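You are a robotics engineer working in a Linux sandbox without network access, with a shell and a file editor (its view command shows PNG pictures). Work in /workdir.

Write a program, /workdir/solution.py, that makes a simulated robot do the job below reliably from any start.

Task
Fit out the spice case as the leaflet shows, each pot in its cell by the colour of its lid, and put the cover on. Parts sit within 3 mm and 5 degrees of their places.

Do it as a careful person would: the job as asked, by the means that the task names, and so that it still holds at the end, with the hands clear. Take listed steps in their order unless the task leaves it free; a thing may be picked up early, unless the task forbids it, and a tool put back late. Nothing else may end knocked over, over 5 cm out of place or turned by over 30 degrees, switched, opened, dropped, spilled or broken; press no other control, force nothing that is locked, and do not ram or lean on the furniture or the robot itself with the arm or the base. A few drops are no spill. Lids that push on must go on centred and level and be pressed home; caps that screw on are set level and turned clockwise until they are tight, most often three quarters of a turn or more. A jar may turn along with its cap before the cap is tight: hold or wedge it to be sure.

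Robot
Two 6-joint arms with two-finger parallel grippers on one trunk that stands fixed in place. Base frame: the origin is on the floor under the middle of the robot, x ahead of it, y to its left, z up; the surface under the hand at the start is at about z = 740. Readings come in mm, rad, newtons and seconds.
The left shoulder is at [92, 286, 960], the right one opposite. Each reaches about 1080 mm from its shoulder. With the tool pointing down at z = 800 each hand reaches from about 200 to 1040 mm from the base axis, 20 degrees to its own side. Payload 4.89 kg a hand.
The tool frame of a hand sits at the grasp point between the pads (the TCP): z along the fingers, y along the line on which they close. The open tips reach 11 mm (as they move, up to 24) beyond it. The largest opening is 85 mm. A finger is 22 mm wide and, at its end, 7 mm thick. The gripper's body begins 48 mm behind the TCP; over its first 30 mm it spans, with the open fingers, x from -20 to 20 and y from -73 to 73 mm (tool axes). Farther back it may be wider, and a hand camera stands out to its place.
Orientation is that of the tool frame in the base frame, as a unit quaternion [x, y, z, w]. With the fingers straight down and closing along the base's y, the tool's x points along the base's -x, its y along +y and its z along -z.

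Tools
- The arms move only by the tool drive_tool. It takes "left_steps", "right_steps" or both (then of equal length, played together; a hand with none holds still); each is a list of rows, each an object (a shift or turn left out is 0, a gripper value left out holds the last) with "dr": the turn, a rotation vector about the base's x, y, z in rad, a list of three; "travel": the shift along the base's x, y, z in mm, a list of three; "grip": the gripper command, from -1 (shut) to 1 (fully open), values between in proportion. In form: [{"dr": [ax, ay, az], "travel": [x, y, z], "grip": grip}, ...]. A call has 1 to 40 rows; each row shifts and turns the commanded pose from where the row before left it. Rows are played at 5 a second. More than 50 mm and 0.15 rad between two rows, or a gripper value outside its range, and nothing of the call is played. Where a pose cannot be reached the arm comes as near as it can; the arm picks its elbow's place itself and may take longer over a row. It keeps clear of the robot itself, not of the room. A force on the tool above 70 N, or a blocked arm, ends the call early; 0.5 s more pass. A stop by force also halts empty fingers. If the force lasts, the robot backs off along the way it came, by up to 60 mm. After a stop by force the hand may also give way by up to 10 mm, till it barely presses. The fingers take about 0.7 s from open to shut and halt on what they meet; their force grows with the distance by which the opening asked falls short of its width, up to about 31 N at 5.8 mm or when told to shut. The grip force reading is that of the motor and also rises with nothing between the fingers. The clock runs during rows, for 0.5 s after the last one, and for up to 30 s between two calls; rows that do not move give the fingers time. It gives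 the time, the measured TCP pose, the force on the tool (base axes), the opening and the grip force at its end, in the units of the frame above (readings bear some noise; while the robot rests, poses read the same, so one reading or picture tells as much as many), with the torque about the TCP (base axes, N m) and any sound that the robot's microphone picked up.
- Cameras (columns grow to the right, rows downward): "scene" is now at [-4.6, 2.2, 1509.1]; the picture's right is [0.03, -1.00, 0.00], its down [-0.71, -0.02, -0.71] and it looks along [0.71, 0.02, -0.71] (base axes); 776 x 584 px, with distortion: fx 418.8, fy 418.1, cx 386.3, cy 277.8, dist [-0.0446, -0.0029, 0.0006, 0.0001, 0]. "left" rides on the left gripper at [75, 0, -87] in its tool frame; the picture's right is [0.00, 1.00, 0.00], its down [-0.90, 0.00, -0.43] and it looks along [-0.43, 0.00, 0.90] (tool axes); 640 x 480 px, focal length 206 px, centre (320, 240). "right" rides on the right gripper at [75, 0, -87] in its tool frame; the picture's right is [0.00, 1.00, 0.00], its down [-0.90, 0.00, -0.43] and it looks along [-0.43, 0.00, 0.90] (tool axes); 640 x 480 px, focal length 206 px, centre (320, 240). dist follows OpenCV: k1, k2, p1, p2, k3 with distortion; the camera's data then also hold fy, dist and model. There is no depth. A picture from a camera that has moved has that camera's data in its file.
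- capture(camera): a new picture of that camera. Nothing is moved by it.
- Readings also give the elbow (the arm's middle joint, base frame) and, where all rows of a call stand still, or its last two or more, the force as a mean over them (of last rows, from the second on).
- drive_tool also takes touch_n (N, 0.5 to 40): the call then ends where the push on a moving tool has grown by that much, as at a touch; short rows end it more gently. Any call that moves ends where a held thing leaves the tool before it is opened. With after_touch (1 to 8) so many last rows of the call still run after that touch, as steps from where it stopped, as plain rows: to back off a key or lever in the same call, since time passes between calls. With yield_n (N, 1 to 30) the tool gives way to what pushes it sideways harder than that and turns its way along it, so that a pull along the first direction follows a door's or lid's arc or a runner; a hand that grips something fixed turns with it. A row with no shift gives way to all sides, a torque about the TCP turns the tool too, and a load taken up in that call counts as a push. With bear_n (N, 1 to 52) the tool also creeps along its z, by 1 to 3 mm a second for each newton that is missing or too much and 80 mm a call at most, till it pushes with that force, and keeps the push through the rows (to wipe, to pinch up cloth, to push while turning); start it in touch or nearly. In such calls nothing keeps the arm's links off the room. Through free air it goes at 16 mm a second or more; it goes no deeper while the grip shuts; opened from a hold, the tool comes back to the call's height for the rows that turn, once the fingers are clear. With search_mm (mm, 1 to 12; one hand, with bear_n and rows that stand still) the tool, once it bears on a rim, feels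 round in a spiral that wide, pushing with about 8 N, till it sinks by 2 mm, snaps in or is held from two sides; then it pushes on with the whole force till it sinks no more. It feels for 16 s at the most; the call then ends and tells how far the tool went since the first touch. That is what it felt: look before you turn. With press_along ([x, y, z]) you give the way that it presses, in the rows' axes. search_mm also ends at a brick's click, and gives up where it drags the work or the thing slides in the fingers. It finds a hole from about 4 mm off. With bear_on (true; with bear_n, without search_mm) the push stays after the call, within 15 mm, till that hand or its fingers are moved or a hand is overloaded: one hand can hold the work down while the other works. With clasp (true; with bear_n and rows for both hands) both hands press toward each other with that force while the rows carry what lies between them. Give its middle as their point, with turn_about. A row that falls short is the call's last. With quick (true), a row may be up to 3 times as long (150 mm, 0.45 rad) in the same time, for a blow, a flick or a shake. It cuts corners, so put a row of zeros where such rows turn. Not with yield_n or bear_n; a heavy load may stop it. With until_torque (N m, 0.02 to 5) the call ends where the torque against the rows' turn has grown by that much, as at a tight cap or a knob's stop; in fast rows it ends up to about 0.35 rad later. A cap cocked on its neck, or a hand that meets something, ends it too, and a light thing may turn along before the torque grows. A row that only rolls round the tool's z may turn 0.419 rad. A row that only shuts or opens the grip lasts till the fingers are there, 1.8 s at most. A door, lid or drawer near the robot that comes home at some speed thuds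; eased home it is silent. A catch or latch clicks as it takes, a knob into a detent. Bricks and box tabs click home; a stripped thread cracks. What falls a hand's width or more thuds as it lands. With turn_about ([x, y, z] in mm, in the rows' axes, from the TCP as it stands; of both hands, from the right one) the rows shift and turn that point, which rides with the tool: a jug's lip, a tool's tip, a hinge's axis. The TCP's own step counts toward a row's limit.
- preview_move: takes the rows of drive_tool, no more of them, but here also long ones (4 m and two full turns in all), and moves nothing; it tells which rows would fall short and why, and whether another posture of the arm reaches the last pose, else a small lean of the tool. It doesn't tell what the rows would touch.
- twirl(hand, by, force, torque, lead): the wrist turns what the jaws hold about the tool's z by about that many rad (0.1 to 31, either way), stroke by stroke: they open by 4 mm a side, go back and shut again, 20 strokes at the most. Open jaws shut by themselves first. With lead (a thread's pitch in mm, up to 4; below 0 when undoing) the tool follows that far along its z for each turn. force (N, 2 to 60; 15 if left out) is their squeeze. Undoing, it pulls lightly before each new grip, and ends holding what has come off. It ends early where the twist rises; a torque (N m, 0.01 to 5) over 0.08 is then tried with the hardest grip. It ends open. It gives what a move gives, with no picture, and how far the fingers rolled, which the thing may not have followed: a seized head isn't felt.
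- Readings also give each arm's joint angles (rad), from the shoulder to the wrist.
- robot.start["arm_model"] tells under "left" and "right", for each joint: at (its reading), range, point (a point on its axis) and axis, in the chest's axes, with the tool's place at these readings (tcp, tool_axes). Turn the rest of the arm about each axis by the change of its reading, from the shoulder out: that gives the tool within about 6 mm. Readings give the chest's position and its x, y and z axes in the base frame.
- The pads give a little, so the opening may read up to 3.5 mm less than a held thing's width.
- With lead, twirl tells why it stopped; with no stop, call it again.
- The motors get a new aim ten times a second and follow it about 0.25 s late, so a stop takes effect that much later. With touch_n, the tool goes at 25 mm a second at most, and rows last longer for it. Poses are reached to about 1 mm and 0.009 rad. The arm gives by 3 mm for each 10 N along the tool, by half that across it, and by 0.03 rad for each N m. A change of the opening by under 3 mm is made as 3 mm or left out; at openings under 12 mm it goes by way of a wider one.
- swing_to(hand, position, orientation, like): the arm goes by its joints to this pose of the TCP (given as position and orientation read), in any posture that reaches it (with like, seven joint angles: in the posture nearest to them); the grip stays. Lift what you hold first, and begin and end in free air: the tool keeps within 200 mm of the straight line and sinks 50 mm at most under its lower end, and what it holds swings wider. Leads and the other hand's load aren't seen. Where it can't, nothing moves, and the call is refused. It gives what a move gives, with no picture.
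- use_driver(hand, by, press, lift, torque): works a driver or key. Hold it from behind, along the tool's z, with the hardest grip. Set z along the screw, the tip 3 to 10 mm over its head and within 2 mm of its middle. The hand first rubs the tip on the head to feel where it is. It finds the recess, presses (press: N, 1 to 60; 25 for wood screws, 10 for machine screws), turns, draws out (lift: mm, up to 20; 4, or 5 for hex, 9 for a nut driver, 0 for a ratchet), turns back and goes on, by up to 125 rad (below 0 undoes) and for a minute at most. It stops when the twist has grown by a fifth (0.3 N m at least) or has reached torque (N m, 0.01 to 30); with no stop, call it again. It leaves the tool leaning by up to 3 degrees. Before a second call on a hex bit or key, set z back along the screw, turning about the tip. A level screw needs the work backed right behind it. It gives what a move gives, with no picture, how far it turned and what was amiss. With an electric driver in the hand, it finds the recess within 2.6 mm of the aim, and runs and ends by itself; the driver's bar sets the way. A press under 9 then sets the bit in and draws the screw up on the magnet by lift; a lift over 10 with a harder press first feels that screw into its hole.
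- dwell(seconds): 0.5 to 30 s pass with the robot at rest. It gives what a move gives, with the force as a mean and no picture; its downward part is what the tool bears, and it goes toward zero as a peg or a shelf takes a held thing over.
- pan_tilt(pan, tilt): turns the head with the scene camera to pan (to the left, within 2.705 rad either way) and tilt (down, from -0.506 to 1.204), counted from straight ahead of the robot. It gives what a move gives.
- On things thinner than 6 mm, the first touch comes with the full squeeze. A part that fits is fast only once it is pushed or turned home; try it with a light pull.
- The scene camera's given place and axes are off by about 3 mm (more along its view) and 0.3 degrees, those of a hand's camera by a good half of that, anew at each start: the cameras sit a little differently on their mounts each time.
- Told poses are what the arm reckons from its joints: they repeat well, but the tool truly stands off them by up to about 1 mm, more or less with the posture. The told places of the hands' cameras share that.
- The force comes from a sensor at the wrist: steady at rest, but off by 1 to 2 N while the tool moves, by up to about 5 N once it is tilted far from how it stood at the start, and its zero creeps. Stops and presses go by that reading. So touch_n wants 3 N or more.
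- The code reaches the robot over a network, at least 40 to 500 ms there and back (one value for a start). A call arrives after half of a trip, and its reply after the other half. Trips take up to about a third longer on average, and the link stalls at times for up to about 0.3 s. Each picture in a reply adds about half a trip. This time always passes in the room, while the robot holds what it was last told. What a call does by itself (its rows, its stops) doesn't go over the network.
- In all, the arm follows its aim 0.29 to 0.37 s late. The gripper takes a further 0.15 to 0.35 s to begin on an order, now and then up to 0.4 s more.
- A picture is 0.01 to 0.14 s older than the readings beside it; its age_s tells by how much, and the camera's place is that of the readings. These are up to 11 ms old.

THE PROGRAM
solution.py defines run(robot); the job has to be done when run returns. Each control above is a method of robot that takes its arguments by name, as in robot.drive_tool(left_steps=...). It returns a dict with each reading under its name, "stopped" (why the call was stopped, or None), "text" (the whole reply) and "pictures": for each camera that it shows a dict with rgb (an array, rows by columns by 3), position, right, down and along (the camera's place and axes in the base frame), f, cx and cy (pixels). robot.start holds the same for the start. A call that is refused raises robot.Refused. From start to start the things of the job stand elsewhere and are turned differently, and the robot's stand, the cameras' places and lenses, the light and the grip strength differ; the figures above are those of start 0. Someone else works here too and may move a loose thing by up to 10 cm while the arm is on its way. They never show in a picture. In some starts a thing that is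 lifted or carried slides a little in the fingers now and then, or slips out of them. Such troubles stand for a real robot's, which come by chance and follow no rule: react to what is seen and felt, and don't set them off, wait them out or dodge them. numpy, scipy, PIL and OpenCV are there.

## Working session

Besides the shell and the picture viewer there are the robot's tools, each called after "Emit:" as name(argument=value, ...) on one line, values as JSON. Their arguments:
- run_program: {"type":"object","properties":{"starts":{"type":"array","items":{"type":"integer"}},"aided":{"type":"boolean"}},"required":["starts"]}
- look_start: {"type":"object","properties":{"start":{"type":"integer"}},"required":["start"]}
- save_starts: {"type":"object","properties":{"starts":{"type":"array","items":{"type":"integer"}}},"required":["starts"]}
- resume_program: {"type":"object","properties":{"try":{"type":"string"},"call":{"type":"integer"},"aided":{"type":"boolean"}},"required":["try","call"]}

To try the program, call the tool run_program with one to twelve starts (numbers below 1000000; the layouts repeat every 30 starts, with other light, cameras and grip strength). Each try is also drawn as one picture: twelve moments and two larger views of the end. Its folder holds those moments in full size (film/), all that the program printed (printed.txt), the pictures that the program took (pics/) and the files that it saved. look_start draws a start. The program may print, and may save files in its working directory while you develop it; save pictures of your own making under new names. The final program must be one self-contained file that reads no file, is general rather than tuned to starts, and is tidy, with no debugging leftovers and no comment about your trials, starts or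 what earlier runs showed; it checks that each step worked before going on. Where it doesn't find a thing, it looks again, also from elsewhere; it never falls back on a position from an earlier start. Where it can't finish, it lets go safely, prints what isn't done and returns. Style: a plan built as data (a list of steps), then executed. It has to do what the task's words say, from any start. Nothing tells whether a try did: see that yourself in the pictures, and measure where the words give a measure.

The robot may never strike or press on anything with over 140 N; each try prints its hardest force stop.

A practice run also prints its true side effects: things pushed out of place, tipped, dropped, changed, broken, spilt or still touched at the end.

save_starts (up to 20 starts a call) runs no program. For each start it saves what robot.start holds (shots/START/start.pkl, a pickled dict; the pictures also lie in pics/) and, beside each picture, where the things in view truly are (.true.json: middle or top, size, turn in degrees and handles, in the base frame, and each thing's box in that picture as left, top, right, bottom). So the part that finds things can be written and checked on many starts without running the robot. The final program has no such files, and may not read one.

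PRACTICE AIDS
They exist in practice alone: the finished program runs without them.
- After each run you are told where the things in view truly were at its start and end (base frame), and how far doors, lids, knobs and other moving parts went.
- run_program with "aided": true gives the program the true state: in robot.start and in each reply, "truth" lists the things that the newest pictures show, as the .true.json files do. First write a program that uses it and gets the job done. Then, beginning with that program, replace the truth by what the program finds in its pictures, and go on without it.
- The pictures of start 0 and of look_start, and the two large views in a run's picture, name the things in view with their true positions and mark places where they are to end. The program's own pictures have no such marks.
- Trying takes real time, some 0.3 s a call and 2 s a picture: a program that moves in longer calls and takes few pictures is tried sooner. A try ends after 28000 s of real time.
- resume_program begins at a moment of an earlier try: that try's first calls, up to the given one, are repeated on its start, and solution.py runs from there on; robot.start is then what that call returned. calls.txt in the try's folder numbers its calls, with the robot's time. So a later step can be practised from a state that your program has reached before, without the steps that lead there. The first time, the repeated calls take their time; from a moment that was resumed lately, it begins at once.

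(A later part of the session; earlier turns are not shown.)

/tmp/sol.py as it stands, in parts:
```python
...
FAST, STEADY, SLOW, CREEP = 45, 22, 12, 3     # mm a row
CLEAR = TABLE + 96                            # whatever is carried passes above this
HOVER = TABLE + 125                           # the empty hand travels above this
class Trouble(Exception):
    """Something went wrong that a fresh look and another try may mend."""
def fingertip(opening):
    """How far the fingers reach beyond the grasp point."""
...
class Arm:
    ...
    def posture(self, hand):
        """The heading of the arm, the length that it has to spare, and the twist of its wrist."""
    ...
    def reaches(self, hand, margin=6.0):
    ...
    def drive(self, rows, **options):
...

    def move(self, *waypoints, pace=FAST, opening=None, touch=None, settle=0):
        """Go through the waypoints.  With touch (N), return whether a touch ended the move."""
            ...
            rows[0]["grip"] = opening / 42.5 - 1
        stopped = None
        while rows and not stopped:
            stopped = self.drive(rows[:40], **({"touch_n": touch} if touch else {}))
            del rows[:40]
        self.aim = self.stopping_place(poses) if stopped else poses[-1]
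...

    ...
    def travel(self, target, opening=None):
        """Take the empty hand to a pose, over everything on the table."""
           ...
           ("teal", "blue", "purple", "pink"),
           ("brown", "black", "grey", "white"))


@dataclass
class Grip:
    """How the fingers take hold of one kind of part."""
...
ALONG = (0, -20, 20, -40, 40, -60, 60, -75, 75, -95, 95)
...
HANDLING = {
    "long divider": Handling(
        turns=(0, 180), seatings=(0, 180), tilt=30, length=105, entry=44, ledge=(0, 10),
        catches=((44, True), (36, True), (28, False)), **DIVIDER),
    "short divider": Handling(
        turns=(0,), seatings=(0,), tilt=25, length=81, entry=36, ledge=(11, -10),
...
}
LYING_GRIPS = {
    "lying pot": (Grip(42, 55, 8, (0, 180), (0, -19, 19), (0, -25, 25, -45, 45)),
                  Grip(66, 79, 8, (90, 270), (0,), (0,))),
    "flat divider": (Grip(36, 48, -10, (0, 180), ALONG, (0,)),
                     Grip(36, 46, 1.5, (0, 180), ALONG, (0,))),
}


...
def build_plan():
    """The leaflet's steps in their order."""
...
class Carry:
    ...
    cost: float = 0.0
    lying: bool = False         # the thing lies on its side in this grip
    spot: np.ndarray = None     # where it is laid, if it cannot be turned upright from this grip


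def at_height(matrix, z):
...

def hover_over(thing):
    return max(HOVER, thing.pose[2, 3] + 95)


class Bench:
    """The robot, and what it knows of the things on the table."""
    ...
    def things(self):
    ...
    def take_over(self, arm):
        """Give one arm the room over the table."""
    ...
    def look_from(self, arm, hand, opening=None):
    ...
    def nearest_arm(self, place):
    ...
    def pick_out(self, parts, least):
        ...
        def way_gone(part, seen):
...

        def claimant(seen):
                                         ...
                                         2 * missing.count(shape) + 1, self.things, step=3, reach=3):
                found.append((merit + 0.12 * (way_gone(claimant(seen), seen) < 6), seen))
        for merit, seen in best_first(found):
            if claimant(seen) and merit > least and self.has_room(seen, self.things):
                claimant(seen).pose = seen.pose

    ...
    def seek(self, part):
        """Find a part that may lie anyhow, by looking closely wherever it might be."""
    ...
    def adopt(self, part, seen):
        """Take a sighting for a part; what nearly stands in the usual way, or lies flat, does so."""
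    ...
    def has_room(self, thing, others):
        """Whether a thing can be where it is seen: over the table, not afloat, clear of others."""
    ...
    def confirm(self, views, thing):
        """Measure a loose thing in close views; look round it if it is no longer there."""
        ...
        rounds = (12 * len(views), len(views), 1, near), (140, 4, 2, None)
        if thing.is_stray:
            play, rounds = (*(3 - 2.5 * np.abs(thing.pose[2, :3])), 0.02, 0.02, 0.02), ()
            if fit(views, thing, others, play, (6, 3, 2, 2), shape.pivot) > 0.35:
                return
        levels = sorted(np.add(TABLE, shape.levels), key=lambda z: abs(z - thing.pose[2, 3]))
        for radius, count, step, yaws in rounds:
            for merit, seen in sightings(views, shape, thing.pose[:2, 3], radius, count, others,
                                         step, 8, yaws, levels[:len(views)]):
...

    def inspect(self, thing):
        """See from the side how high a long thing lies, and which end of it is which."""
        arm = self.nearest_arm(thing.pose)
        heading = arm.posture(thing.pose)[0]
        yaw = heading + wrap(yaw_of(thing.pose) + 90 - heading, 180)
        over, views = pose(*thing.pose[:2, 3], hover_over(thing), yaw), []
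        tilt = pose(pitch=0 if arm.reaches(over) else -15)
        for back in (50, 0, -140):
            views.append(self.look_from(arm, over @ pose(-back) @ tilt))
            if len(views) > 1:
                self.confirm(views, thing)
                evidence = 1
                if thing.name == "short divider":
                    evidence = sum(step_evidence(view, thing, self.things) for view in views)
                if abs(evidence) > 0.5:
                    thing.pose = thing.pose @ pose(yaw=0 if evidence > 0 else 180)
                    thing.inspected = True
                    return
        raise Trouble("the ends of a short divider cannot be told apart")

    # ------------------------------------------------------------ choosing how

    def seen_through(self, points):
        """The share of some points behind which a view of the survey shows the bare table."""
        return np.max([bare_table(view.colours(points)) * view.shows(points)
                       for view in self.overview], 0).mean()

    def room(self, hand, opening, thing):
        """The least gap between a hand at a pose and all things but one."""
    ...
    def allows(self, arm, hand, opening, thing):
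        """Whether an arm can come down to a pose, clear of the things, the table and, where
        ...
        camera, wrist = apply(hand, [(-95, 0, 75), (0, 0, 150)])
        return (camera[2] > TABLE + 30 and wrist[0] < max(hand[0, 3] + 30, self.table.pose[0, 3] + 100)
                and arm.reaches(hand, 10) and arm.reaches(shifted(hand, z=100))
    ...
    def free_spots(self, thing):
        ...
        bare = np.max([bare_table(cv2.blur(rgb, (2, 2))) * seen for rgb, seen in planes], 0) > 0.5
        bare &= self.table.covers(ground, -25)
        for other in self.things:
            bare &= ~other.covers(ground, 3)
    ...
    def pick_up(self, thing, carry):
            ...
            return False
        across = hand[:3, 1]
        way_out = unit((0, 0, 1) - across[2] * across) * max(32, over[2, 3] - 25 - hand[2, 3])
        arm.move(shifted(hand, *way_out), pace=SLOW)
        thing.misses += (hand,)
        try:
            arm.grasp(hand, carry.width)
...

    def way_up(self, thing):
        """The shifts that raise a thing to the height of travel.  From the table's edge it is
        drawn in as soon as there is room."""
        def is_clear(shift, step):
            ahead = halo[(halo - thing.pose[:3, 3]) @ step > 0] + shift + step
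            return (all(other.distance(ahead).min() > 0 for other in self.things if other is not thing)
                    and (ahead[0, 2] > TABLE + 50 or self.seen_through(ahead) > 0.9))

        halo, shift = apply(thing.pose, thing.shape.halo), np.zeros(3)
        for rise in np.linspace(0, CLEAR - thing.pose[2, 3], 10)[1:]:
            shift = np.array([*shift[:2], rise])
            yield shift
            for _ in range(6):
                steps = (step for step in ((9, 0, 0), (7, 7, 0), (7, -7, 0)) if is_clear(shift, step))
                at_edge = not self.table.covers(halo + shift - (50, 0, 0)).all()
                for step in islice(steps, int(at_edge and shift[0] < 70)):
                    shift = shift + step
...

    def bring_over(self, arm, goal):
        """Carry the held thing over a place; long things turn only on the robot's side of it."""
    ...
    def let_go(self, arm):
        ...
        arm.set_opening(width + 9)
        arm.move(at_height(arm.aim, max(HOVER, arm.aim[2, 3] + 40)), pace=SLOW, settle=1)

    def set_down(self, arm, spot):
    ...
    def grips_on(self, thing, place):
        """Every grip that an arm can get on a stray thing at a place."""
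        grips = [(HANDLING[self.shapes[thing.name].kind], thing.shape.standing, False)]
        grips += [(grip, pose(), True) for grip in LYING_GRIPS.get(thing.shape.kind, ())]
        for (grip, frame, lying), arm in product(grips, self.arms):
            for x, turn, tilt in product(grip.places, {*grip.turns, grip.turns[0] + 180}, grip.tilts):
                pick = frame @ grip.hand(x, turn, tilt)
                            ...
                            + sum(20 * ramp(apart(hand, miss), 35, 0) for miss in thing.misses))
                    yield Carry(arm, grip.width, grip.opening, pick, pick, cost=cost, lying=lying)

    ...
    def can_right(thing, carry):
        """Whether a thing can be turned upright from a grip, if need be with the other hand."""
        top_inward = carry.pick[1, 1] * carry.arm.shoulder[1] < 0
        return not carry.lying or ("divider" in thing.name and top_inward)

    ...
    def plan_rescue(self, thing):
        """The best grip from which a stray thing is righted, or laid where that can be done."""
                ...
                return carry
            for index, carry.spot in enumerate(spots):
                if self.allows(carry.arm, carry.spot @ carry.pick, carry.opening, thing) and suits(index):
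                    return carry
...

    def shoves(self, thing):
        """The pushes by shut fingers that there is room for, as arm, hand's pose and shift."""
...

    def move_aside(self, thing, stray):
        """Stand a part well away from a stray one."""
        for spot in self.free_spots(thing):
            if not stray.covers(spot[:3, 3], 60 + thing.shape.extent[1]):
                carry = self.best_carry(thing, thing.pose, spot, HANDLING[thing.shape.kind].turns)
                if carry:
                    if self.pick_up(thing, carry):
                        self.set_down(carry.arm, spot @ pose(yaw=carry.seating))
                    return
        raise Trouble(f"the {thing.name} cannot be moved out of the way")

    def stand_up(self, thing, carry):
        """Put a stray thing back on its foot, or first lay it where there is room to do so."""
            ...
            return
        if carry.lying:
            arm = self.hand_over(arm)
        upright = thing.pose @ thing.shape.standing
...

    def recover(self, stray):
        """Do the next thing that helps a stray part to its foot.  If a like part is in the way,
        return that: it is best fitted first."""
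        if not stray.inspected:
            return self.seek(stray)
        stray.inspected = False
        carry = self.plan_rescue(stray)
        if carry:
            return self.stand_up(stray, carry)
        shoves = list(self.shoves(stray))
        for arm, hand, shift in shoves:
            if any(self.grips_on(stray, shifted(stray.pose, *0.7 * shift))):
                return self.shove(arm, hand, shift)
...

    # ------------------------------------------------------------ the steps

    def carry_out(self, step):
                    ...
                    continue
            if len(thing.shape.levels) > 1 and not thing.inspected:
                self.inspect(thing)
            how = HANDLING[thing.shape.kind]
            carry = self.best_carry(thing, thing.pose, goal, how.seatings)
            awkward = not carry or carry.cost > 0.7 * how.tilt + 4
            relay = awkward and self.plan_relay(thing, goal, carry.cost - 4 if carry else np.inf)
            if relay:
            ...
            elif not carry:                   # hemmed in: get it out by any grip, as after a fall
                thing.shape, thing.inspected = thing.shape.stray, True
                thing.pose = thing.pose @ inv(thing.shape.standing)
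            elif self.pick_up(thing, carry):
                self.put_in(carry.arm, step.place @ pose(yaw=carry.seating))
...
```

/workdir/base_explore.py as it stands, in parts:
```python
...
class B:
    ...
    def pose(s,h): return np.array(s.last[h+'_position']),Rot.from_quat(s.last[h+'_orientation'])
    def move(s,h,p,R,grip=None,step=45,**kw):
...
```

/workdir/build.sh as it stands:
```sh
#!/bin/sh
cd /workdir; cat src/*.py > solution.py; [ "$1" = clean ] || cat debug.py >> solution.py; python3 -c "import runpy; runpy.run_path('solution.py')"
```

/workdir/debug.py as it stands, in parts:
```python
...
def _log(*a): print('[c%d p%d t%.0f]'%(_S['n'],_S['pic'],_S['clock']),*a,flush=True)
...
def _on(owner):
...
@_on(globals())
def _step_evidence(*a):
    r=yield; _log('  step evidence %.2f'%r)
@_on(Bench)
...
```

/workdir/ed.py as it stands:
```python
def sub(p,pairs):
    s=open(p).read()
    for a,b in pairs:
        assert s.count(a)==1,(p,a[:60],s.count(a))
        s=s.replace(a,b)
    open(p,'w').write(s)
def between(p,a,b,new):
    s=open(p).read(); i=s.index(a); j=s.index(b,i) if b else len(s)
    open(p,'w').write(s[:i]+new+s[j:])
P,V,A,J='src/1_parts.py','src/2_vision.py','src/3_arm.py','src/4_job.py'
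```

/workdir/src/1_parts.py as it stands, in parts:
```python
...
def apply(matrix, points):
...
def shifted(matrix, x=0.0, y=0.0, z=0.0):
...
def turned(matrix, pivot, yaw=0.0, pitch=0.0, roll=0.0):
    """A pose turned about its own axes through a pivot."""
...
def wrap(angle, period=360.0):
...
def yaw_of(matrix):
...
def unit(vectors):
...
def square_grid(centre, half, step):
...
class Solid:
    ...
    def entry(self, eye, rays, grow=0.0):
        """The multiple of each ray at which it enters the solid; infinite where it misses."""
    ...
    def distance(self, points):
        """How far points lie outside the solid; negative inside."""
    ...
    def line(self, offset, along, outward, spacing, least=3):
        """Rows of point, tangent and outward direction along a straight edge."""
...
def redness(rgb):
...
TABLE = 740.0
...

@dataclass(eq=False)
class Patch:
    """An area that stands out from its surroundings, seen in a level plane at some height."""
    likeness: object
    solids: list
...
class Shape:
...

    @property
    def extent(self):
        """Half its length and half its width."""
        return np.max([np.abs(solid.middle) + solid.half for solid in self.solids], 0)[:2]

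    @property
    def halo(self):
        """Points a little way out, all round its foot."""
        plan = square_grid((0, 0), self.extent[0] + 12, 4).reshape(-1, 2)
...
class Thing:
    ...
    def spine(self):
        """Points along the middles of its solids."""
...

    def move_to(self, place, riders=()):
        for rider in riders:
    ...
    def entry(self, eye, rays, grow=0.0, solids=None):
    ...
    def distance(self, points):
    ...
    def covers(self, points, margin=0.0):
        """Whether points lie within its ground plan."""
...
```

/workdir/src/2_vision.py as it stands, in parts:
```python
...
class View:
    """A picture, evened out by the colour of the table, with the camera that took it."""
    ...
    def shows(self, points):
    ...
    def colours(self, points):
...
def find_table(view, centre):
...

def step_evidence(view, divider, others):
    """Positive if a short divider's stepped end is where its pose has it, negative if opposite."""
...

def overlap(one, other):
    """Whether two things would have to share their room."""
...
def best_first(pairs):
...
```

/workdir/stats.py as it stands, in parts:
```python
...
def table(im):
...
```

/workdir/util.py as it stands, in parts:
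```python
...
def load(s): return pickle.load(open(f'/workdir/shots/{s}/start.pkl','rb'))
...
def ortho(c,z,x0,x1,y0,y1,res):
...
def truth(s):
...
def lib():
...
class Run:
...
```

View /workdir/runs/020_start13/film.png

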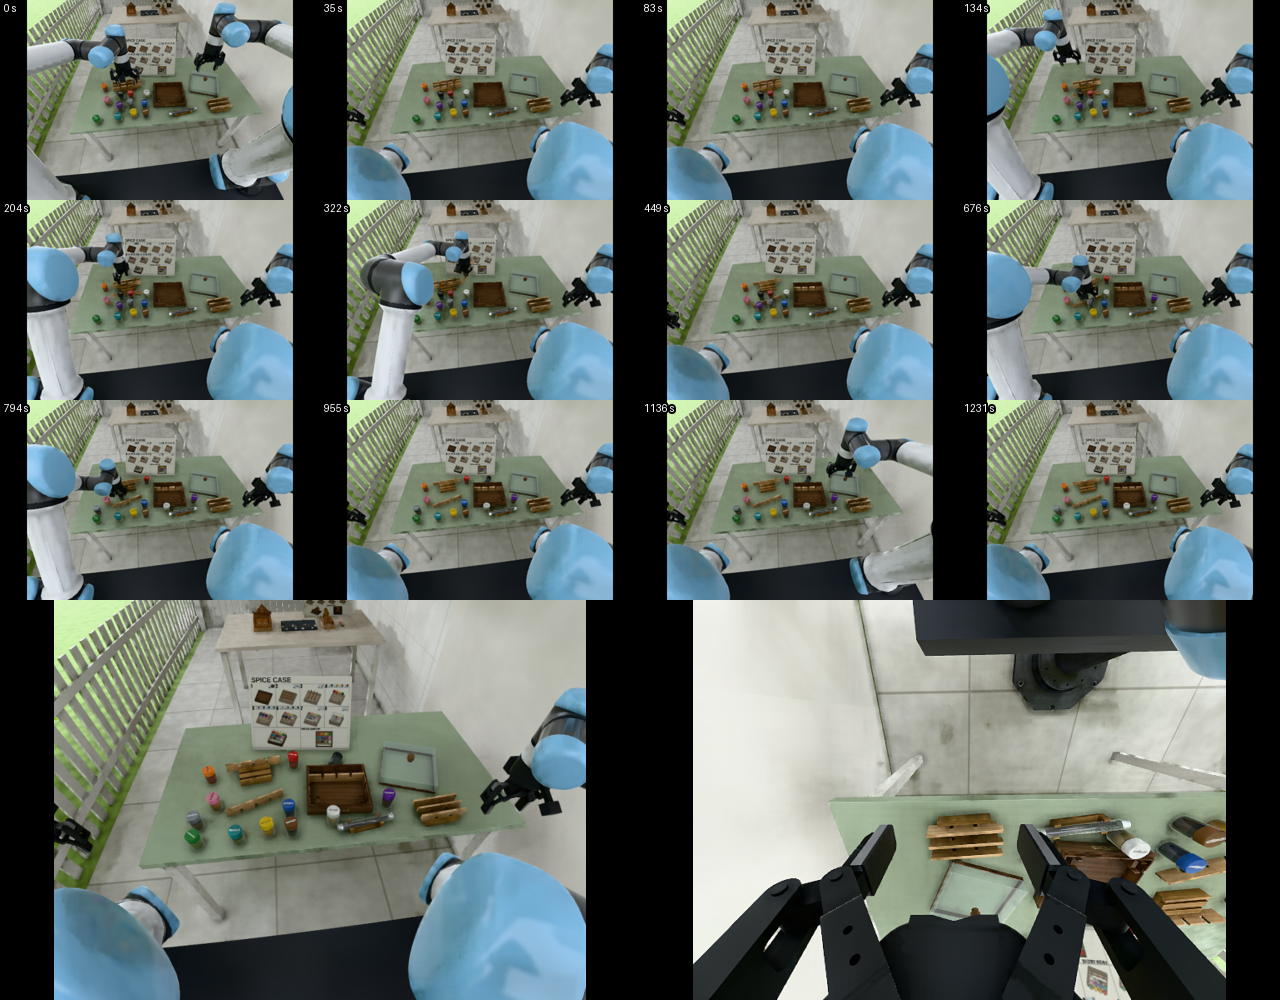

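```bash
cd /workdir && python3 - <<'E'
import util,numpy as np
from util import _p
for rn,cs in (('20:13',list(range(80,118))+[273,274,275]),('20:12',range(168,180))):
  R=util.Run(rn); print(rn,R.L[50][3]['table'])
  for c in cs:
    e=R.L[c]; r=e[2]
    if e[0]!='drive_tool': continue
    s='left' if 'left_steps' in e[1] else 'right'
    print(c,s[0],np.round(r[s+'_position']),r[s+'_grip_width'],r[s+'_wrist_force'],r[s+'_moment'],e[1].get('touch_n',''),(r['stopped'] or '')[:40])
E
grep -n '^\[c\(8[89]\|9[0-9]\|1[01][0-9]\) ' runs/020_start13/printed.txt | cut -c1-170
```

```text
20:13 (array([ 781.81, -139.42]), np.float64(1290.0), np.float64(735.0), np.float64(89.99999999999999))
80 r [701.  54. 764.] 36.0 [0.5, -0.1, 1.2] [-0.06, 0.05, 0.01]  
81 r [701.  54. 866.] 36.0 [0.6, 0.8, -0.7] [-0.15, 0.06, 0.0]  
82 r [592.   0. 891.] 36.0 [1.3, 0.1, 0.4] [-0.12, 0.14, 0.18]  
83 l [649.  72. 932.] 27.6 [-0.7, 0.6, 0.1] [-0.04, -0.13, 0.08]  
84 l [650.  30. 889.] 27.6 [-0.4, 0.8, 0.7] [0.01, -0.1, 0.06] 5 
85 l [650.  29. 889.] 8.4 [-0.3, -0.7, 1.5] [-0.14, 0.04, 0.24]  
86 r [592.  -0. 890.] 55.9 [1.4, -0.1, 0.5] [-0.08, 0.09, 0.17]  
87 r [591. -43. 933.] 55.9 [1.1, 0.1, 0.4] [-0.08, 0.07, 0.14]  
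88 r [ 330. -504. 1000.] 55.9 [0.5, 0.2, 0.8] [-0.03, 0.06, 0.01]  
89 l [776.  -5. 872.] 7.9 [0.2, -0.1, -0.1] [0.02, 0.02, -0.01]  
91 l [778.  -6. 867.] 7.9 [0.0, 0.1, 0.1] [-0.03, -0.02, 0.0]  
92 l [778.  -6. 790.] 7.9 [0.5, -0.2, 0.4] [-0.01, 0.1, 0.01] 4 stopped in row 17 (left hand): the force
93 l [778.  -6. 874.] 7.9 [0.4, 0.1, -0.5] [-0.02, 0.06, -0.03]  
94 l [785.  -7. 874.] 7.9 [0.0, 0.0, -0.2] [-0.03, 0.0, 0.03]  
96 l [782.  -7. 869.] 7.9 [0.4, -0.1, 0.0] [0.0, 0.06, 0.01]  
97 l [782.  -7. 791.] 7.9 [0.3, -0.4, 0.4] [0.06, 0.07, 0.01] 4 stopped in row 17 (left hand): the force
98 l [782.  -7. 874.] 7.9 [-0.2, -0.3, -0.8] [0.04, -0.01, -0.01]  
99 l [795. -12. 874.] 7.9 [-0.2, 0.0, -0.3] [-0.02, -0.02, -0.01]  
101 l [794. -12. 869.] 7.9 [0.2, 0.1, -0.1] [-0.03, 0.02, 0.01]  
102 l [795. -12. 792.] 7.9 [0.2, 0.4, 0.6] [-0.03, 0.05, 0.01] 4 stopped in row 17 (left hand): the force
103 l [794. -12. 873.] 7.9 [0.1, 0.2, -0.7] [-0.02, 0.01, -0.02]  
104 l [814. -10. 873.] 7.9 [-0.3, 0.0, -0.1] [-0.01, -0.05, -0.01]  
106 l [808.  -8. 872.] 7.9 [0.6, -0.4, 0.1] [0.07, 0.09, 0.0]  
107 l [808.  -8. 800.] 7.9 [0.4, -0.3, 0.9] [0.01, 0.04, 0.01] 4 stopped in row 17 (left hand): the force
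108 l [808.  -7. 877.] 7.9 [0.2, 0.3, -0.7] [-0.06, 0.01, -0.02]  
109 l [748.  -0. 878.] 7.9 [0.3, 0.0, -0.1] [-0.01, 0.06, 0.0]  
111 l [758.  -6. 882.] 7.9 [-0.3, 0.3, -0.4] [-0.05, -0.05, 0.0]  
112 l [758.  -6. 800.] 7.9 [0.4, -0.3, 0.8] [0.05, 0.11, 0.01] 4 stopped in row 17 (left hand): the force
113 l [758.  -6. 886.] 7.9 [0.4, 0.1, -0.8] [-0.01, 0.07, -0.01]  
114 l [770.  10. 886.] 7.9 [-0.4, -0.3, 0.0] [0.05, -0.06, 0.01]  
116 l [772.   8. 877.] 7.9 [0.6, -0.1, -0.5] [0.03, 0.1, 0.01]  
117 l [772.   8. 793.] 7.9 [0.5, -0.4, 0.1] [0.05, 0.07, 0.01] 4 
273 l [660. 184. 804.] 42.5 [0.6, -0.3, 0.7] [0.07, 0.04, 0.04]  
274 l [660. 184. 900.] 42.5 [0.5, -0.3, -1.5] [0.04, 0.03, 0.03]  
275 l [859.  25. 899.] 50.4 [0.5, 0.3, 0.1] [-0.05, 0.03, 0.0]  
20:12 (array([ 738.87, -152.76]), np.float64(739.9998779296875), np.float64(1294.999755859375), np.float64(0.0))
168 r [547.  -1. 890.] 56.0 [-0.5, 0.1, 0.3] [-0.07, -0.04, -0.03]  
169 r [547. -44. 932.] 56.0 [-0.7, 0.8, 0.1] [-0.13, -0.05, -0.05]  
170 r [ 329. -506. 1000.] 56.0 [0.4, 0.3, 0.1] [-0.04, 0.05, 0.0]  
171 l [840. -36. 873.] 8.0 [0.7, 0.2, 0.5] [-0.03, 0.09, -0.01]  
173 l [839. -37. 868.] 8.0 [0.5, 0.5, 0.2] [-0.08, 0.06, -0.01]  
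174 l [838. -37. 786.] 8.0 [-0.4, 0.7, 0.6] [-0.11, 0.05, -0.07] 4 stopped in row 17 (left hand): the force
175 l [838. -37. 874.] 8.0 [0.2, -0.4, 0.2] [0.04, 0.02, -0.02]  
176 l [820.  88. 874.] 8.0 [-0.1, 0.3, -0.1] [-0.05, -0.03, -0.01]  
177 l [820.  88. 874.] 8.0 [-0.1, 0.3, 0.0] [-0.05, -0.04, 0.0]  
179 l [821.  88. 869.] 8.0 [0.7, 0.5, 0.5] [-0.04, 0.08, -0.01]  
66:[c88 p33 t265]   set down (813.81 -15.42 740.00 | -15.00 0.0 0.0)
67:[c90 p34 t270]   held change (-2.56 0.47 0.12 | -0.11 0.0 -0.0) sup 0.90 0.92 7.9 at (809.11 -14.31 834.98 | -15.43 0.1 -0.1)
68:[c92 p34 t276]   ! set_down something is in the way where the long divider was to stand sup 0.88
69:[c92 p34 t276]   set down (821.81 -7.42 740.00 | 0.00 0.0 0.0)
70:[c95 p35 t281]       TRUTH long divider [820.  -7. 861.] 180.0 tilt 10
71:[c95 p35 t281]   held change (3.36 0.00 -0.18 | -0.05 -0.1 -0.0) sup 0.69 0.92 7.9 at (823.09 -7.59 836.59 | -0.48 -0.1 -0.0)
72:[c97 p35 t288]   ! set_down something is in the way where the long divider was to stand sup 0.51
73:[c97 p35 t288]   set down (829.81 -31.42 740.00 | -30.00 0.0 0.0)
74:[c100 p36 t294]       TRUTH long divider [826. -30. 862.] 150.0 tilt 11
75:[c100 p36 t294]   held change (0.36 0.07 0.00 | -0.03 -0.0 -0.0) sup 0.67 0.83 7.9 at (827.96 -31.36 836.26 | -30.41 0.5 -0.1)
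76:[c102 p36 t300]   ! set_down something is in the way where the long divider was to stand sup 0.44
77:[c102 p36 t300]   set down (853.81 -19.42 740.00 | -15.00 0.0 0.0)
78:[c105 p37 t305]       TRUTH long divider [848. -18. 862.] 165.0 tilt 13
79:[c105 p37 t305]   held change (5.69 -0.04 -5.07 | 0.02 1.0 -0.0) sup 0.64 0.91 7.9 at (857.00 -21.36 830.36 | -15.43 1.1 -0.1)
80:[c107 p37 t311]   ! set_down something is in the way where the long divider was to stand sup 0.51
81:[c107 p37 t311]   set down (789.81 -23.42 740.00 | -30.00 0.0 0.0)
82:[c110 p38 t319]       TRUTH long divider [777. -17. 872.] 150.0 tilt 21
83:[c110 p38 t319]   held change (-11.24 -0.03 -8.58 | -0.07 0.4 0.0) sup 0.51 0.63 7.9 at (776.70 -17.48 827.40 | -30.42 0.5 0.0)
84:[c112 p38 t326]   ! set_down something is in the way where the long divider was to stand sup 0.53
85:[c112 p38 t326]   set down (789.81 -19.42 740.00 | -60.00 0.0 0.0)
86:[c115 p39 t332]       TRUTH long divider [787. -19. 880.] 120.0 tilt 21
87:[c115 p39 t332]   held change (5.30 -0.01 10.61 | 0.08 -10.8 0.0) sup 0.50 0.72 7.9 at (789.03 -24.07 846.43 | -60.31 -10.5 -0.2)
88:[c118 p39 t341]   lowered () (-1.31 -2.25 0.40 | -0.30 0.5 -0.2) [ 0.37  0.25 -0.5 ] [-0.05  0.07  0.  ]
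```

```bash
cd /workdir && rm -f /tmp/m.png; python3 - <<'E'
import util,numpy as np,cv2
S=util.lib(); ims=[]
for s in (0,3,5,12,13,14):
    st=util.load(s); c=st['pictures']['scene']
    class R: start=st; Refused=Exception
    b=S.Bench(R,S.build_plan()); v=S.View(c,b.table,b.head_mount); t=S.find_table(v,b.table.pose[:2,3]); x,y=t.pose[:2,3]
    im=util.ortho(c,740,x-380,x+400,y-660,y+660,1.5).copy()
    for d in (0,50,100,150): cv2.line(im,(0,int((400-d)/1.5)),(880,int((400-d)/1.5)),(255,0,0),1)
    ims.append(im[:520,:880])
util.save('/tmp/m.png',np.vstack([np.hstack(ims[i:i+2]) for i in (0,2,4)]))
print({t['name'] for t in util.truth(12)})
E
```

```text
{'spice case', 'juniper pot', 'short divider', 'cardamom pot', 'mace pot', 'paprika pot', 'turmeric pot', 'sumac pot', 'clove pot', 'saffron pot', 'fennel pot', 'long divider'}
```

View /tmp/m.png

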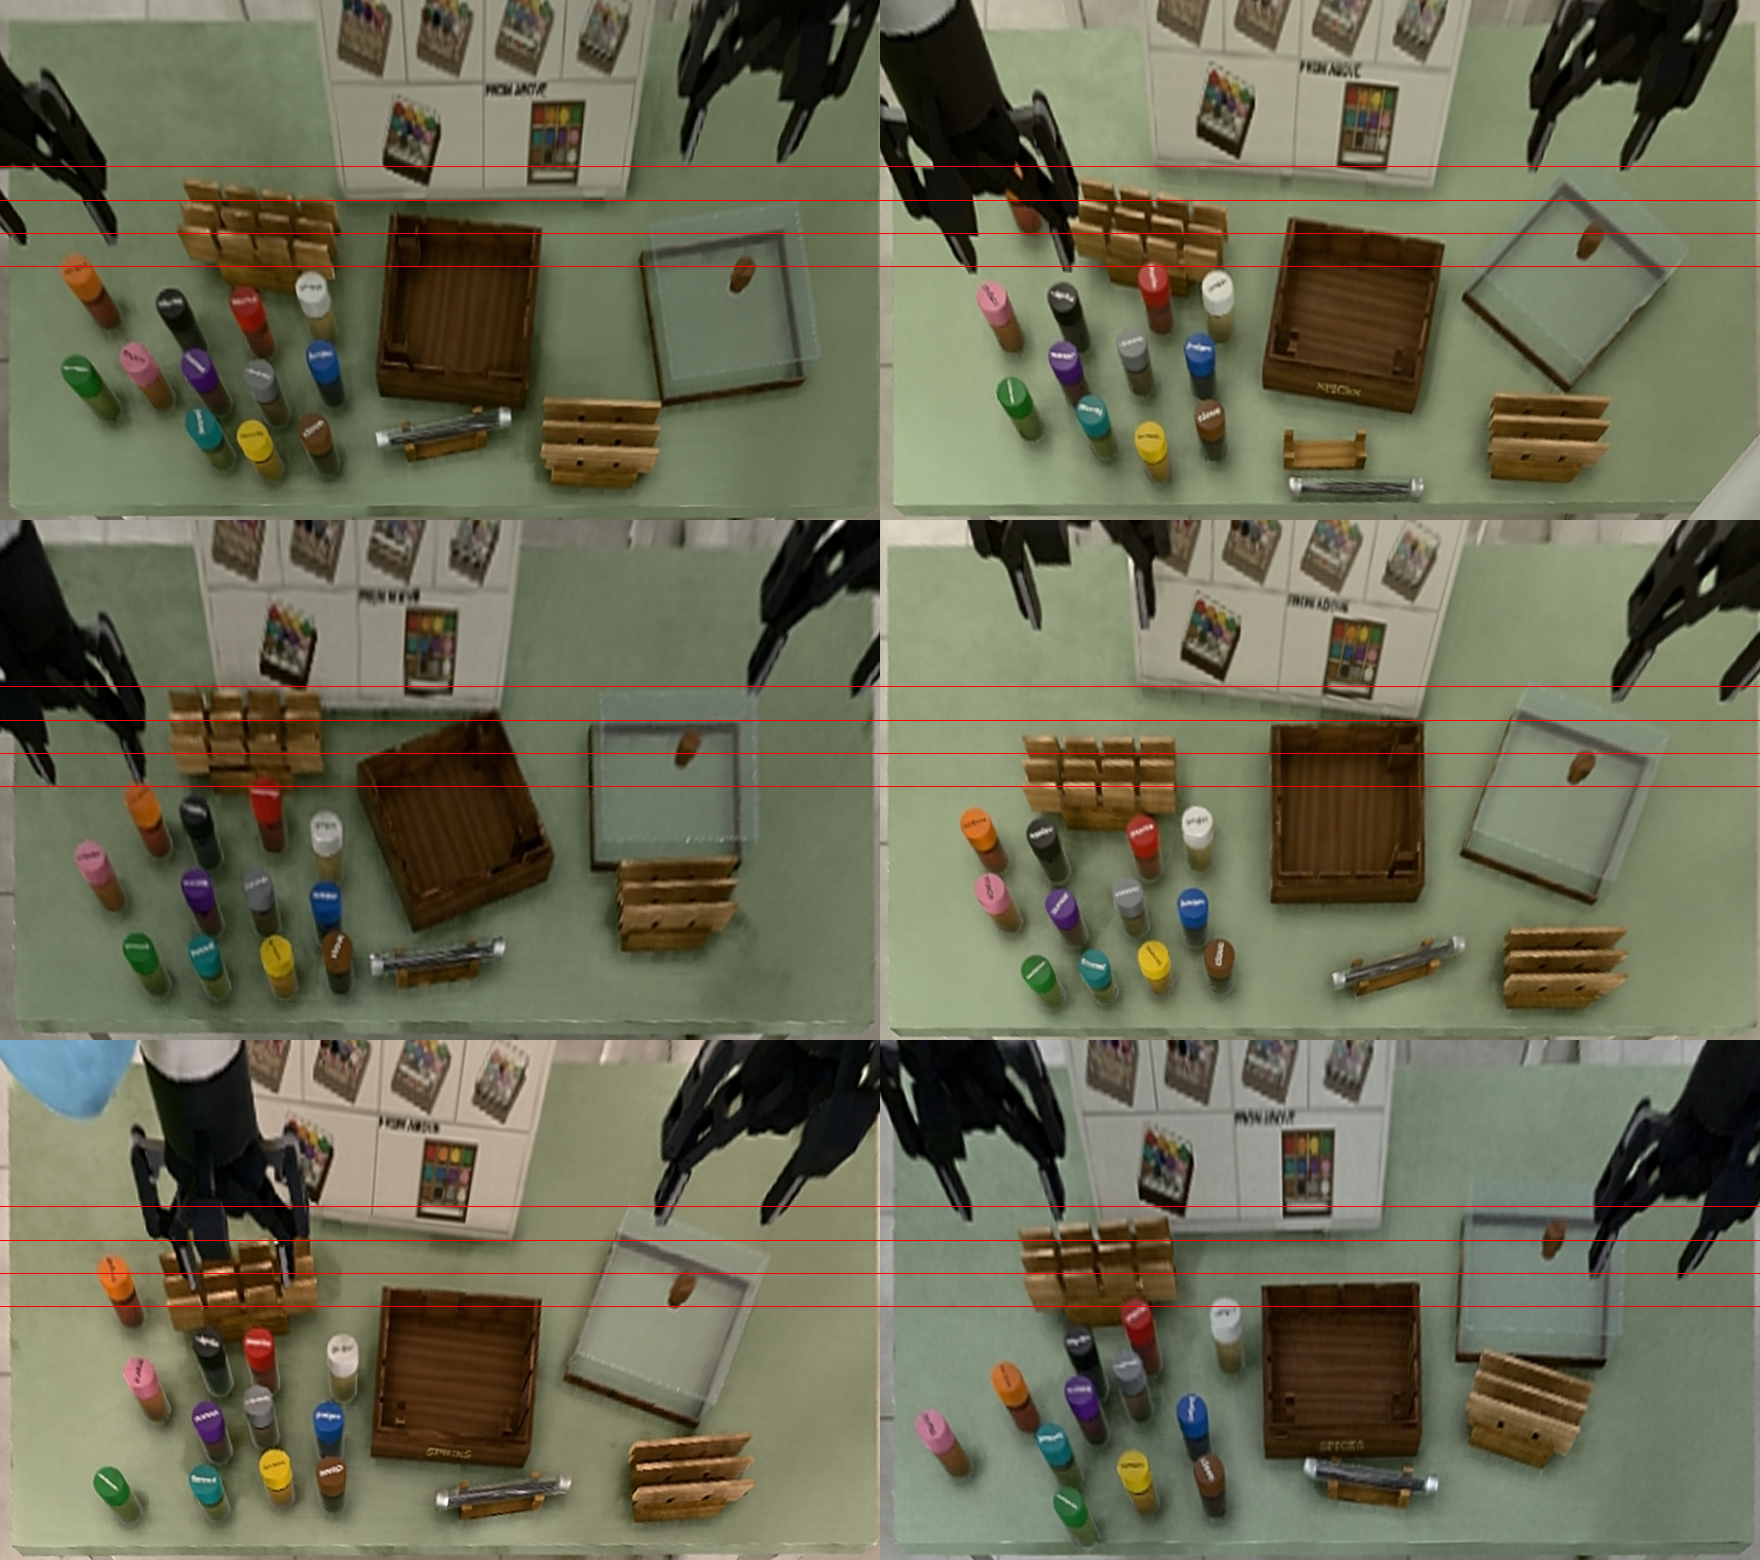

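```bash
cd /workdir && python3 - <<'E'
from ed import *
between(P,"    @property\n    def halo(self):","\n\n@dataclass(eq=False)\nclass Stray","""    @property
    def footprint(self):
        \"\"\"Points that fill its ground plan, just over its foot.\"\"\"
        plan = square_grid((0, 0), self.extent[0], 4).reshape(-1, 2)
        gap = np.min([solid.distance(np.insert(plan, 2, solid.middle[2], 1))
                      for solid in self.solids], 0)
        return np.insert(plan[gap <= 0], 2, 4, 1)
""")
sub(P,[("""    def move_to(self, place, riders=()):""","""    def as_stray(self, roll=0):
        \"\"\"An upright thing in the shape that it has after a fall, maybe rolled over.\"\"\"
        stray = self.shape.stray
        return Thing(self.name, stray, turned(self.pose @ inv(stray.standing), stray.pivot, roll=roll))

    def move_to(self, place, riders=()):""")])
between(V,"def step_evidence","def overlap","""def evidence(views, divider, rivals, others):
    \"\"\"Positive if the views show a divider's cut-outs where the first of two rival guesses has
    them, negative if where the second has.\"\"\"
    half = divider.shape.extent[0]
    points = apply(divider.pose, list(product(np.arange(-half, half), (-4, 4), range(1, 36))))
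    total = 0.0
    for view in views:
        rays, wood = points - view.eye, []
        for cut, whole in (rivals, rivals[::-1]):
            telling = (view.shows(points) & np.isinf(cut.entry(view.eye, rays, 1))
                       & np.isfinite(whole.entry(view.eye, rays, -1)))
            for other in others:
                if other is not divider and telling.any():
                    hidden = other.entry(view.eye, rays[telling], 1, other.shape.outline)
                    telling[telling] = np.isinf(hidden)
            if telling.sum() >= 8:
                wood.append(np.mean(redness(view.colours(points[telling])) > 0.1))
        total += wood[1] - wood[0] if len(wood) == 2 else 0
    return total


""")
between(J,"    def way_up(self, thing):","    def bring_over","""    def way_up(self, thing):
        \"\"\"The shifts that raise a thing to the height of travel.  From the table's edge it is
        drawn in as soon as there is room.\"\"\"
        foot, shift = apply(thing.pose, thing.shape.footprint), np.zeros(3)
        inward = np.array([(9, 0, 0), (7, 7, 0), (7, -7, 0)])
        for rise in np.linspace(0, CLEAR - thing.pose[2, 3], 10)[1:]:
            shift = np.array([*shift[:2], rise])
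            yield shift
            while shift[0] < 70 and not self.table.covers(foot + shift - (55, 0, 0)).all():
                steps = [step for step in inward if self.has_way(thing, shift + 1.6 * step, 5)]
                if not steps:
                    break
                shift = shift + steps[0]
                yield shift

""")
between(J,"    def inspect(self, thing):","    # ------------------------------------------------------------ choosing how","""    def inspect(self, thing):
        \"\"\"See from the side how high a long thing lies, which way up, and which way round.\"\"\"
        arm = self.nearest_arm(thing.pose)
        heading = arm.posture(thing.pose)[0]
        yaw = heading + wrap(yaw_of(thing.pose) + 90 - heading, 180)
        over = pose(*thing.pose[:2, 3], hover_over(thing), yaw)
        tilt = pose(pitch=0 if arm.reaches(over) else -15)
        views = [self.look_from(arm, over @ pose(-50) @ tilt)]
        for back in (0, -140):
            views.append(self.look_from(arm, over @ pose(-back) @ tilt))
            self.confirm(views, thing)
            turned_round = Thing(thing.name, thing.shape, thing.pose @ pose(yaw=180))
            upside_down, verdict = thing.as_stray(180), 1
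            if "divider" in thing.name:
                if evidence(views, thing, (upside_down, thing.as_stray()), self.things) > 0.5:
                    return self.adopt(thing, upside_down)
            if thing.name == "short divider":
                verdict = evidence(views, thing, (thing, turned_round), self.things)
            if abs(verdict) > 0.5:
                thing.pose, thing.inspected = (thing if verdict > 0 else turned_round).pose, True
                return None
        thing.misses += (thing.pose,)
        raise Trouble("the ends of a short divider cannot be told apart")

""")
between(J,"    def shoves(self, thing):","    def move_aside","""    def plan_drag(self, thing):
        \"\"\"A way to draw a stray thing, under the shut fingers, to where it can be gripped.\"\"\"
        middle, yaw = thing.spine.mean(0), yaw_of(thing.pose)
        top = 2000 - thing.entry(np.array([*middle[:2], 2000]), np.array([(0, 0, -1.0)]), 1)[0]
        hands = [pose(*middle[:2], top + fingertip(0), yaw + turn) for turn in (0, 90, 180, 270)]
        for length, turn in product((25, 45, 70, 110), (0, 180, 90, 270, 45, 135, 225, 315)):
            shift = pose(yaw=yaw + turn)[:3, 0] * length
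            stages = [shift * share for share in (0, 0.3, 0.65, 1)]
            if (all(self.has_way(thing, stage, -1) for stage in stages)
                    and self.table.covers(middle + shift, -30)
                    and any(self.grips_on(thing, shifted(thing.pose, *0.7 * shift)))):
                for arm, hand in sorted(product(self.arms, hands),
                                        key=lambda pair: abs(pair[0].posture(pair[1])[2])):
                    if all(self.allows(arm, shifted(hand, *stage), 0, thing) for stage in stages):
                        return arm, hand, shift
        return None

    def drag(self, arm, hand, shift):
        self.take_over(arm)
        arm.travel(at_height(hand, max(HOVER, hand[2, 3] + 50)), 0)
        arm.move(shifted(hand, z=20), pace=SLOW)
        if arm.move(shifted(hand, z=-12), pace=CREEP, touch=4):
            arm.move(shifted(arm.aim, *shift), pace=4, bear_n=6)
        arm.move(shifted(arm.aim, z=50), pace=SLOW)

    def hindrance(self, thing):
        \"\"\"A loose part that keeps the fingers from a stray thing.\"\"\"
        near = [(thing.distance(other.spine).min(), other, other.pose) for other in self.things[1:]
                if not other.fitted and not other.is_stray]
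        try:
            for gap, other, _ in sorted(near, key=lambda entry: entry[0]):
                other.pose = None
                if gap < 90 and any(self.grips_on(thing, thing.pose)):
                    return other
        finally:
            for _, other, place in near:
                other.pose = place
        raise Trouble(f"the {thing.name} lies where the fingers cannot get at it")

""")
between(J,"    def recover(self, stray):","    # ------------------------------------------------------------ the steps","""    def recover(self, stray):
        \"\"\"Do the next thing that helps a stray part to its foot.\"\"\"
        if not stray.inspected:
            return self.seek(stray)
        stray.inspected = False
        if carry := self.plan_rescue(stray):
            return self.stand_up(stray, carry)
        if way := self.plan_drag(stray):
            return self.drag(*way)
        return self.move_aside(self.hindrance(stray), stray)

""")
sub(J,[("""            if thing.is_stray:
                thing = self.recover(thing)
                if not thing:
                    continue
            if len(thing.shape.levels) > 1 and not thing.inspected:
                self.inspect(thing)
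""","""            if len(thing.shape.levels) > 1 and not thing.inspected:
                self.inspect(thing)
            if thing.is_stray:
                self.recover(thing)
                continue
"""),
("""                thing.shape, thing.inspected = thing.shape.stray, True
                thing.pose = thing.pose @ inv(thing.shape.standing)
""","""                stray = thing.as_stray()
                thing.shape, thing.pose, thing.inspected = stray.shape, stray.pose, True
"""),
("""        \"\"\"Stand a part well away from a stray one.\"\"\"
""","""        \"\"\"Stand a part well away from a stray one.\"\"\"
        if len(thing.shape.levels) > 1 and not thing.inspected:
            return self.inspect(thing)
"""),
("""                        self.set_down(carry.arm, spot @ pose(yaw=carry.seating))
                    return
""","""                        self.set_down(carry.arm, spot @ pose(yaw=carry.seating))
                    return None
"""),
("""    def room(self, hand, opening, thing):""","""    def has_way(self, thing, shift, margin):
        \"\"\"Whether the room that a thing would newly take up after a shift is free.\"\"\"
        points = apply(thing.pose, thing.shape.footprint) + shift
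        fresh = points[thing.distance(points) > 3]
        return not len(fresh) or (
            all(other.distance(fresh).min() > margin for other in self.things if other is not thing)
            and (fresh[:, 2].min() > TABLE + 55 or self.seen_through(fresh) > 0.9))

    def room(self, hand, opening, thing):"""),
("""        bare &= self.table.covers(ground, -25)
""","""        bare &= self.table.covers(ground, -25) & (grid[..., 0] < self.table.pose[0, 3] + LEAFLET_FOOT)
"""),
("""           ("brown", "black", "grey", "white"))
""","""           ("brown", "black", "grey", "white"))
LEAFLET_FOOT = 90                                      # how far beyond the table's middle it stands
"""),
("self.table.pose[0, 3] + 100)","self.table.pose[0, 3] + LEAFLET_FOOT)"),
("""                found.append((merit + 0.12 * (way_gone(claimant(seen), seen) < 6), seen))
        for merit, seen in best_first(found):
            if claimant(seen) and merit > least and self.has_room(seen, self.things):
""","""                unmoved = way_gone(claimant(seen), seen) < 6
                if merit + 0.12 * unmoved > least:
                    found.append((merit + unmoved, seen))
        for _, seen in best_first(found):
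            if claimant(seen) and self.has_room(seen, self.things):
"""),
# grips with their own frames
("""LYING_GRIPS = {
    "lying pot": (Grip(42, 55, 8, (0, 180), (0, -19, 19), (0, -25, 25, -45, 45)),
                  Grip(66, 79, 8, (90, 270), (0,), (0,))),
    "flat divider": (Grip(36, 48, -10, (0, 180), ALONG, (0,)),
                     Grip(36, 46, 1.5, (0, 180), ALONG, (0,))),
}
""","""# Further grips after a fall, each with the frame that it is given in and the attitude in which
# the thing is then laid on the table.
LYING_GRIPS = {
    "lying pot": (
        (Grip(42, 55, 8, (0, 180), (0, -19, 19), (0, -25, 25, -45, 45)), pose(), pose()),
        (Grip(66, 79, 8, (90, 270), (0,), (0,)), pose(), pose())),
    "flat divider": (
        (Grip(36, 48, -10, (0, 180), ALONG, (0,)), pose(), pose()),
        (Grip(36, 46, 1.5, (0, 180), ALONG, (0,)), pose(), pose()),
        (Grip(8, 22, 18, (0, 180), ALONG, (0,)), pose(0, 18, 4, roll=90), pose(z=15, roll=-55))),
}
"""),
("""    lying: bool = False         # the thing lies on its side in this grip
    spot: np.ndarray = None     # where it is laid, if it cannot be turned upright from this grip
""","""    attitude: np.ndarray = None     # how the thing is laid down, if this is no grip from its top
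    spot: np.ndarray = None         # where it is laid, if it cannot be righted from this grip
"""),
("""        grips = [(HANDLING[self.shapes[thing.name].kind], thing.shape.standing, False)]
        grips += [(grip, pose(), True) for grip in LYING_GRIPS.get(thing.shape.kind, ())]
        for (grip, frame, lying), arm in product(grips, self.arms):
""","""        grips = [(HANDLING[self.shapes[thing.name].kind], thing.shape.standing, None)]
        grips += LYING_GRIPS.get(thing.shape.kind, ())
        for (grip, frame, attitude), arm in product(grips, self.arms):
"""),
("cost=cost, lying=lying)","cost=cost, attitude=attitude)"),
("""        top_inward = carry.pick[1, 1] * carry.arm.shoulder[1] < 0
        return not carry.lying or""","""        top_inward = carry.pick[1, 1] * np.sign(carry.arm.shoulder[1]) < -0.5
        return carry.attitude is None or"""),
("""            for index, carry.spot in enumerate(spots):
""","""            for index, spot in enumerate(spots):
                carry.spot = spot @ carry.attitude
"""),
("        if carry.lying:\n","        if carry.attitude is not None:\n"),
("""        across = hand[:3, 1]
        way_out = unit((0, 0, 1) - across[2] * across) * max(32, over[2, 3] - 25 - hand[2, 3])
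        arm.move(shifted(hand, *way_out), pace=SLOW)
""","""        poised = backed_off(hand, max(32, over[2, 3] - 25 - hand[2, 3]))
        arm.move(poised, pace=SLOW)
"""),
("""            arm.move(shifted(hand, *way_out), pace=SLOW)
            raise
""","""            arm.move(poised, pace=SLOW)
            raise
"""),
("""        arm.move(at_height(arm.aim, max(HOVER, arm.aim[2, 3] + 40)), pace=SLOW, settle=1)
""","""        free = backed_off(arm.aim, 30)
        arm.move(free, at_height(free, max(HOVER, free[2, 3] + 10)), pace=SLOW, settle=1)
"""),
("""def hover_over(thing):""","""def backed_off(hand, way):
    \"\"\"A hand's pose raised so that its fingers slide along what is between them.\"\"\"
    across = hand[:3, 1]
    return shifted(hand, *way * unit((0, 0, 1) - across[2] * across))


def hover_over(thing):""")])
sub(A,[("touch=None, settle=0):","touch=None, settle=0, **options):"),
("""        stopped = None
        while rows and not stopped:
            stopped = self.drive(rows[:40], **({"touch_n": touch} if touch else {}))
""","""        if touch:
            options["touch_n"] = touch
        stopped = None
        while rows and not stopped:
            stopped = self.drive(rows[:40], **options)
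""")])
sub('debug.py',[("def _step_evidence(*a):\n    r=yield; _log('  step evidence %.2f'%r)","def _evidence(v,d,rv,o):\n    r=yield; _log('  evidence','flip' if rv[0].is_stray else 'step','%.2f'%r)\n@_on(Bench)\ndef _drag(s,arm,hand,shift):\n    _log('TEXT drag',arm.side,_p(hand),shift); yield")])
E
./build.sh; cat > t21.py <<'E'
import util,sys,numpy as np,time
from util import _p
S=util.lib()
S.Bench.seen_through=lambda s,p:1.0
for a in sys.argv[1:]:
    rn,c=a.rsplit(':',1); R=util.Run(rn); b=R.bench(S,int(c)+1)[0]
    for p in b.parts:
        if p.is_stray and p.pose is not None:
            t=time.time(); g=list(b.grips_on(p,p.pose)); print(a,p.name,_p(p.pose),len(g),'grips')
            d=b.plan_drag(p); print('   drag',d and (d[0].side,_p(d[1]),d[2]),'%.1fs'%(time.time()-t))
            try: print('   hindrance',b.hindrance(p).name)
            except S.Trouble as e: print('  ',e)
E
python3 t21.py 20:12:341 19:13:67 20:13:186 17:6:75 17:11:75
```

```text
20:12:341 short divider (559.60 -444.31 740.00 | -118.76 0.0 0.0) 0 grips
   drag ('right', '(555.66 -442.15 773.00 | -28.76 0.0 0.0)', array([-21.92,  12.03,   0.  ])) 0.1s
   hindrance cover
19:13:67 long divider (753.61 144.24 770.82 | -81.71 0.2 19.8) 0 grips
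   drag None 1.0s
   hindrance long divider
20:13:186 long divider (612.61 138.76 758.04 | -69.20 0.1 -88.2) 12 grips
   drag ('left', '(616.50 140.25 801.18 | -69.20 0.0 0.0)', array([  8.88, -23.37,  -0.  ])) 0.1s
   hindrance red pot
17:6:75 long divider (878.65 256.89 770.30 | 88.60 0.1 -19.3) 0 grips
   drag None 0.8s
   hindrance long divider
17:11:75 long divider (734.10 266.69 740.00 | -83.98 0.0 0.0) 0 grips
   drag None 0.8s
   hindrance black pot
```

```bash
cd /workdir && cat > t22.py <<'E'
import util,sys,numpy as np,time
from util import _p
S=util.lib(); from itertools import product
S.Bench.seen_through=lambda s,p:1.0
for a in sys.argv[1:]:
    rn,c=a.rsplit(':',1); R=util.Run(rn); b=R.bench(S,int(c)+1)[0]; thing=[p for p in b.parts if p.is_stray][0]
    middle, yaw = thing.spine.mean(0), S.yaw_of(thing.pose)
    top = 2000 - thing.entry(np.array([*middle[:2], 2000]), np.array([(0, 0, -1.0)]), 1)[0]
    print(middle,top,[(o.name,round(float(thing.distance(o.spine).min()))) for o in b.things if o is not thing and thing.distance(o.spine).min()<50])
    for t in (0,90,180,270):
        h=S.pose(*middle[:2], top + 24, yaw + t); print(t,round(b.room(h,0,thing),1),[b.allows(x,h,0,thing) for x in b.arms])
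    for length, turn in product((25, 45, 70), (0, 180, 90, 270)):
        shift = S.pose(yaw=yaw + turn)[:3, 0] * length
        print(length,turn,[int(b.has_way(thing,shift*k,-1)) for k in (.3,.65,1)],any(b.grips_on(thing, S.shifted(thing.pose, *0.7 * shift))),end=' | ')
    print()
E
python3 t22.py 19:13:67 17:11:75
```

```text
[757.3  144.76 776.42] -inf [('long divider', 6), ('long divider', 32)]
0 inf [np.False_, np.False_]
90 inf [np.False_, np.False_]
180 inf [np.False_, np.False_]
270 inf [np.False_, np.False_]
25 0 [1, 1, 1] False | 25 180 [1, 1, 1] False | 25 90 [0, 0, 0] True | 25 270 [1, 1, 1] True | 45 0 [1, 1, 1] True | 45 180 [1, 1, 1] True | 45 90 [0, 0, 0] False | 45 270 [1, 1, 1] True | 70 0 [1, 1, 1] True | 70 180 [1, 1, 0] True | 70 90 [0, 0, 0] False | 70 270 [1, 1, 0] True | 
[739.47 267.25 744.  ] -inf [('red pot', 21), ('black pot', 17), ('white pot', 26)]
0 inf [np.False_, np.False_]
90 inf [np.False_, np.False_]
180 inf [np.False_, np.False_]
270 inf [np.False_, np.False_]
25 0 [1, 1, 1] True | 25 180 [1, 1, 1] True | 25 90 [1, 1, 1] True | 25 270 [0, 0, 0] False | 45 0 [1, 1, 1] True | 45 180 [1, 1, 1] True | 45 90 [1, 1, 1] True | 45 270 [0, 0, 0] True | 70 0 [1, 1, 0] True | 70 180 [1, 1, 1] True | 70 90 [1, 1, 1] True | 70 270 [0, 0, 0] True | 
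```

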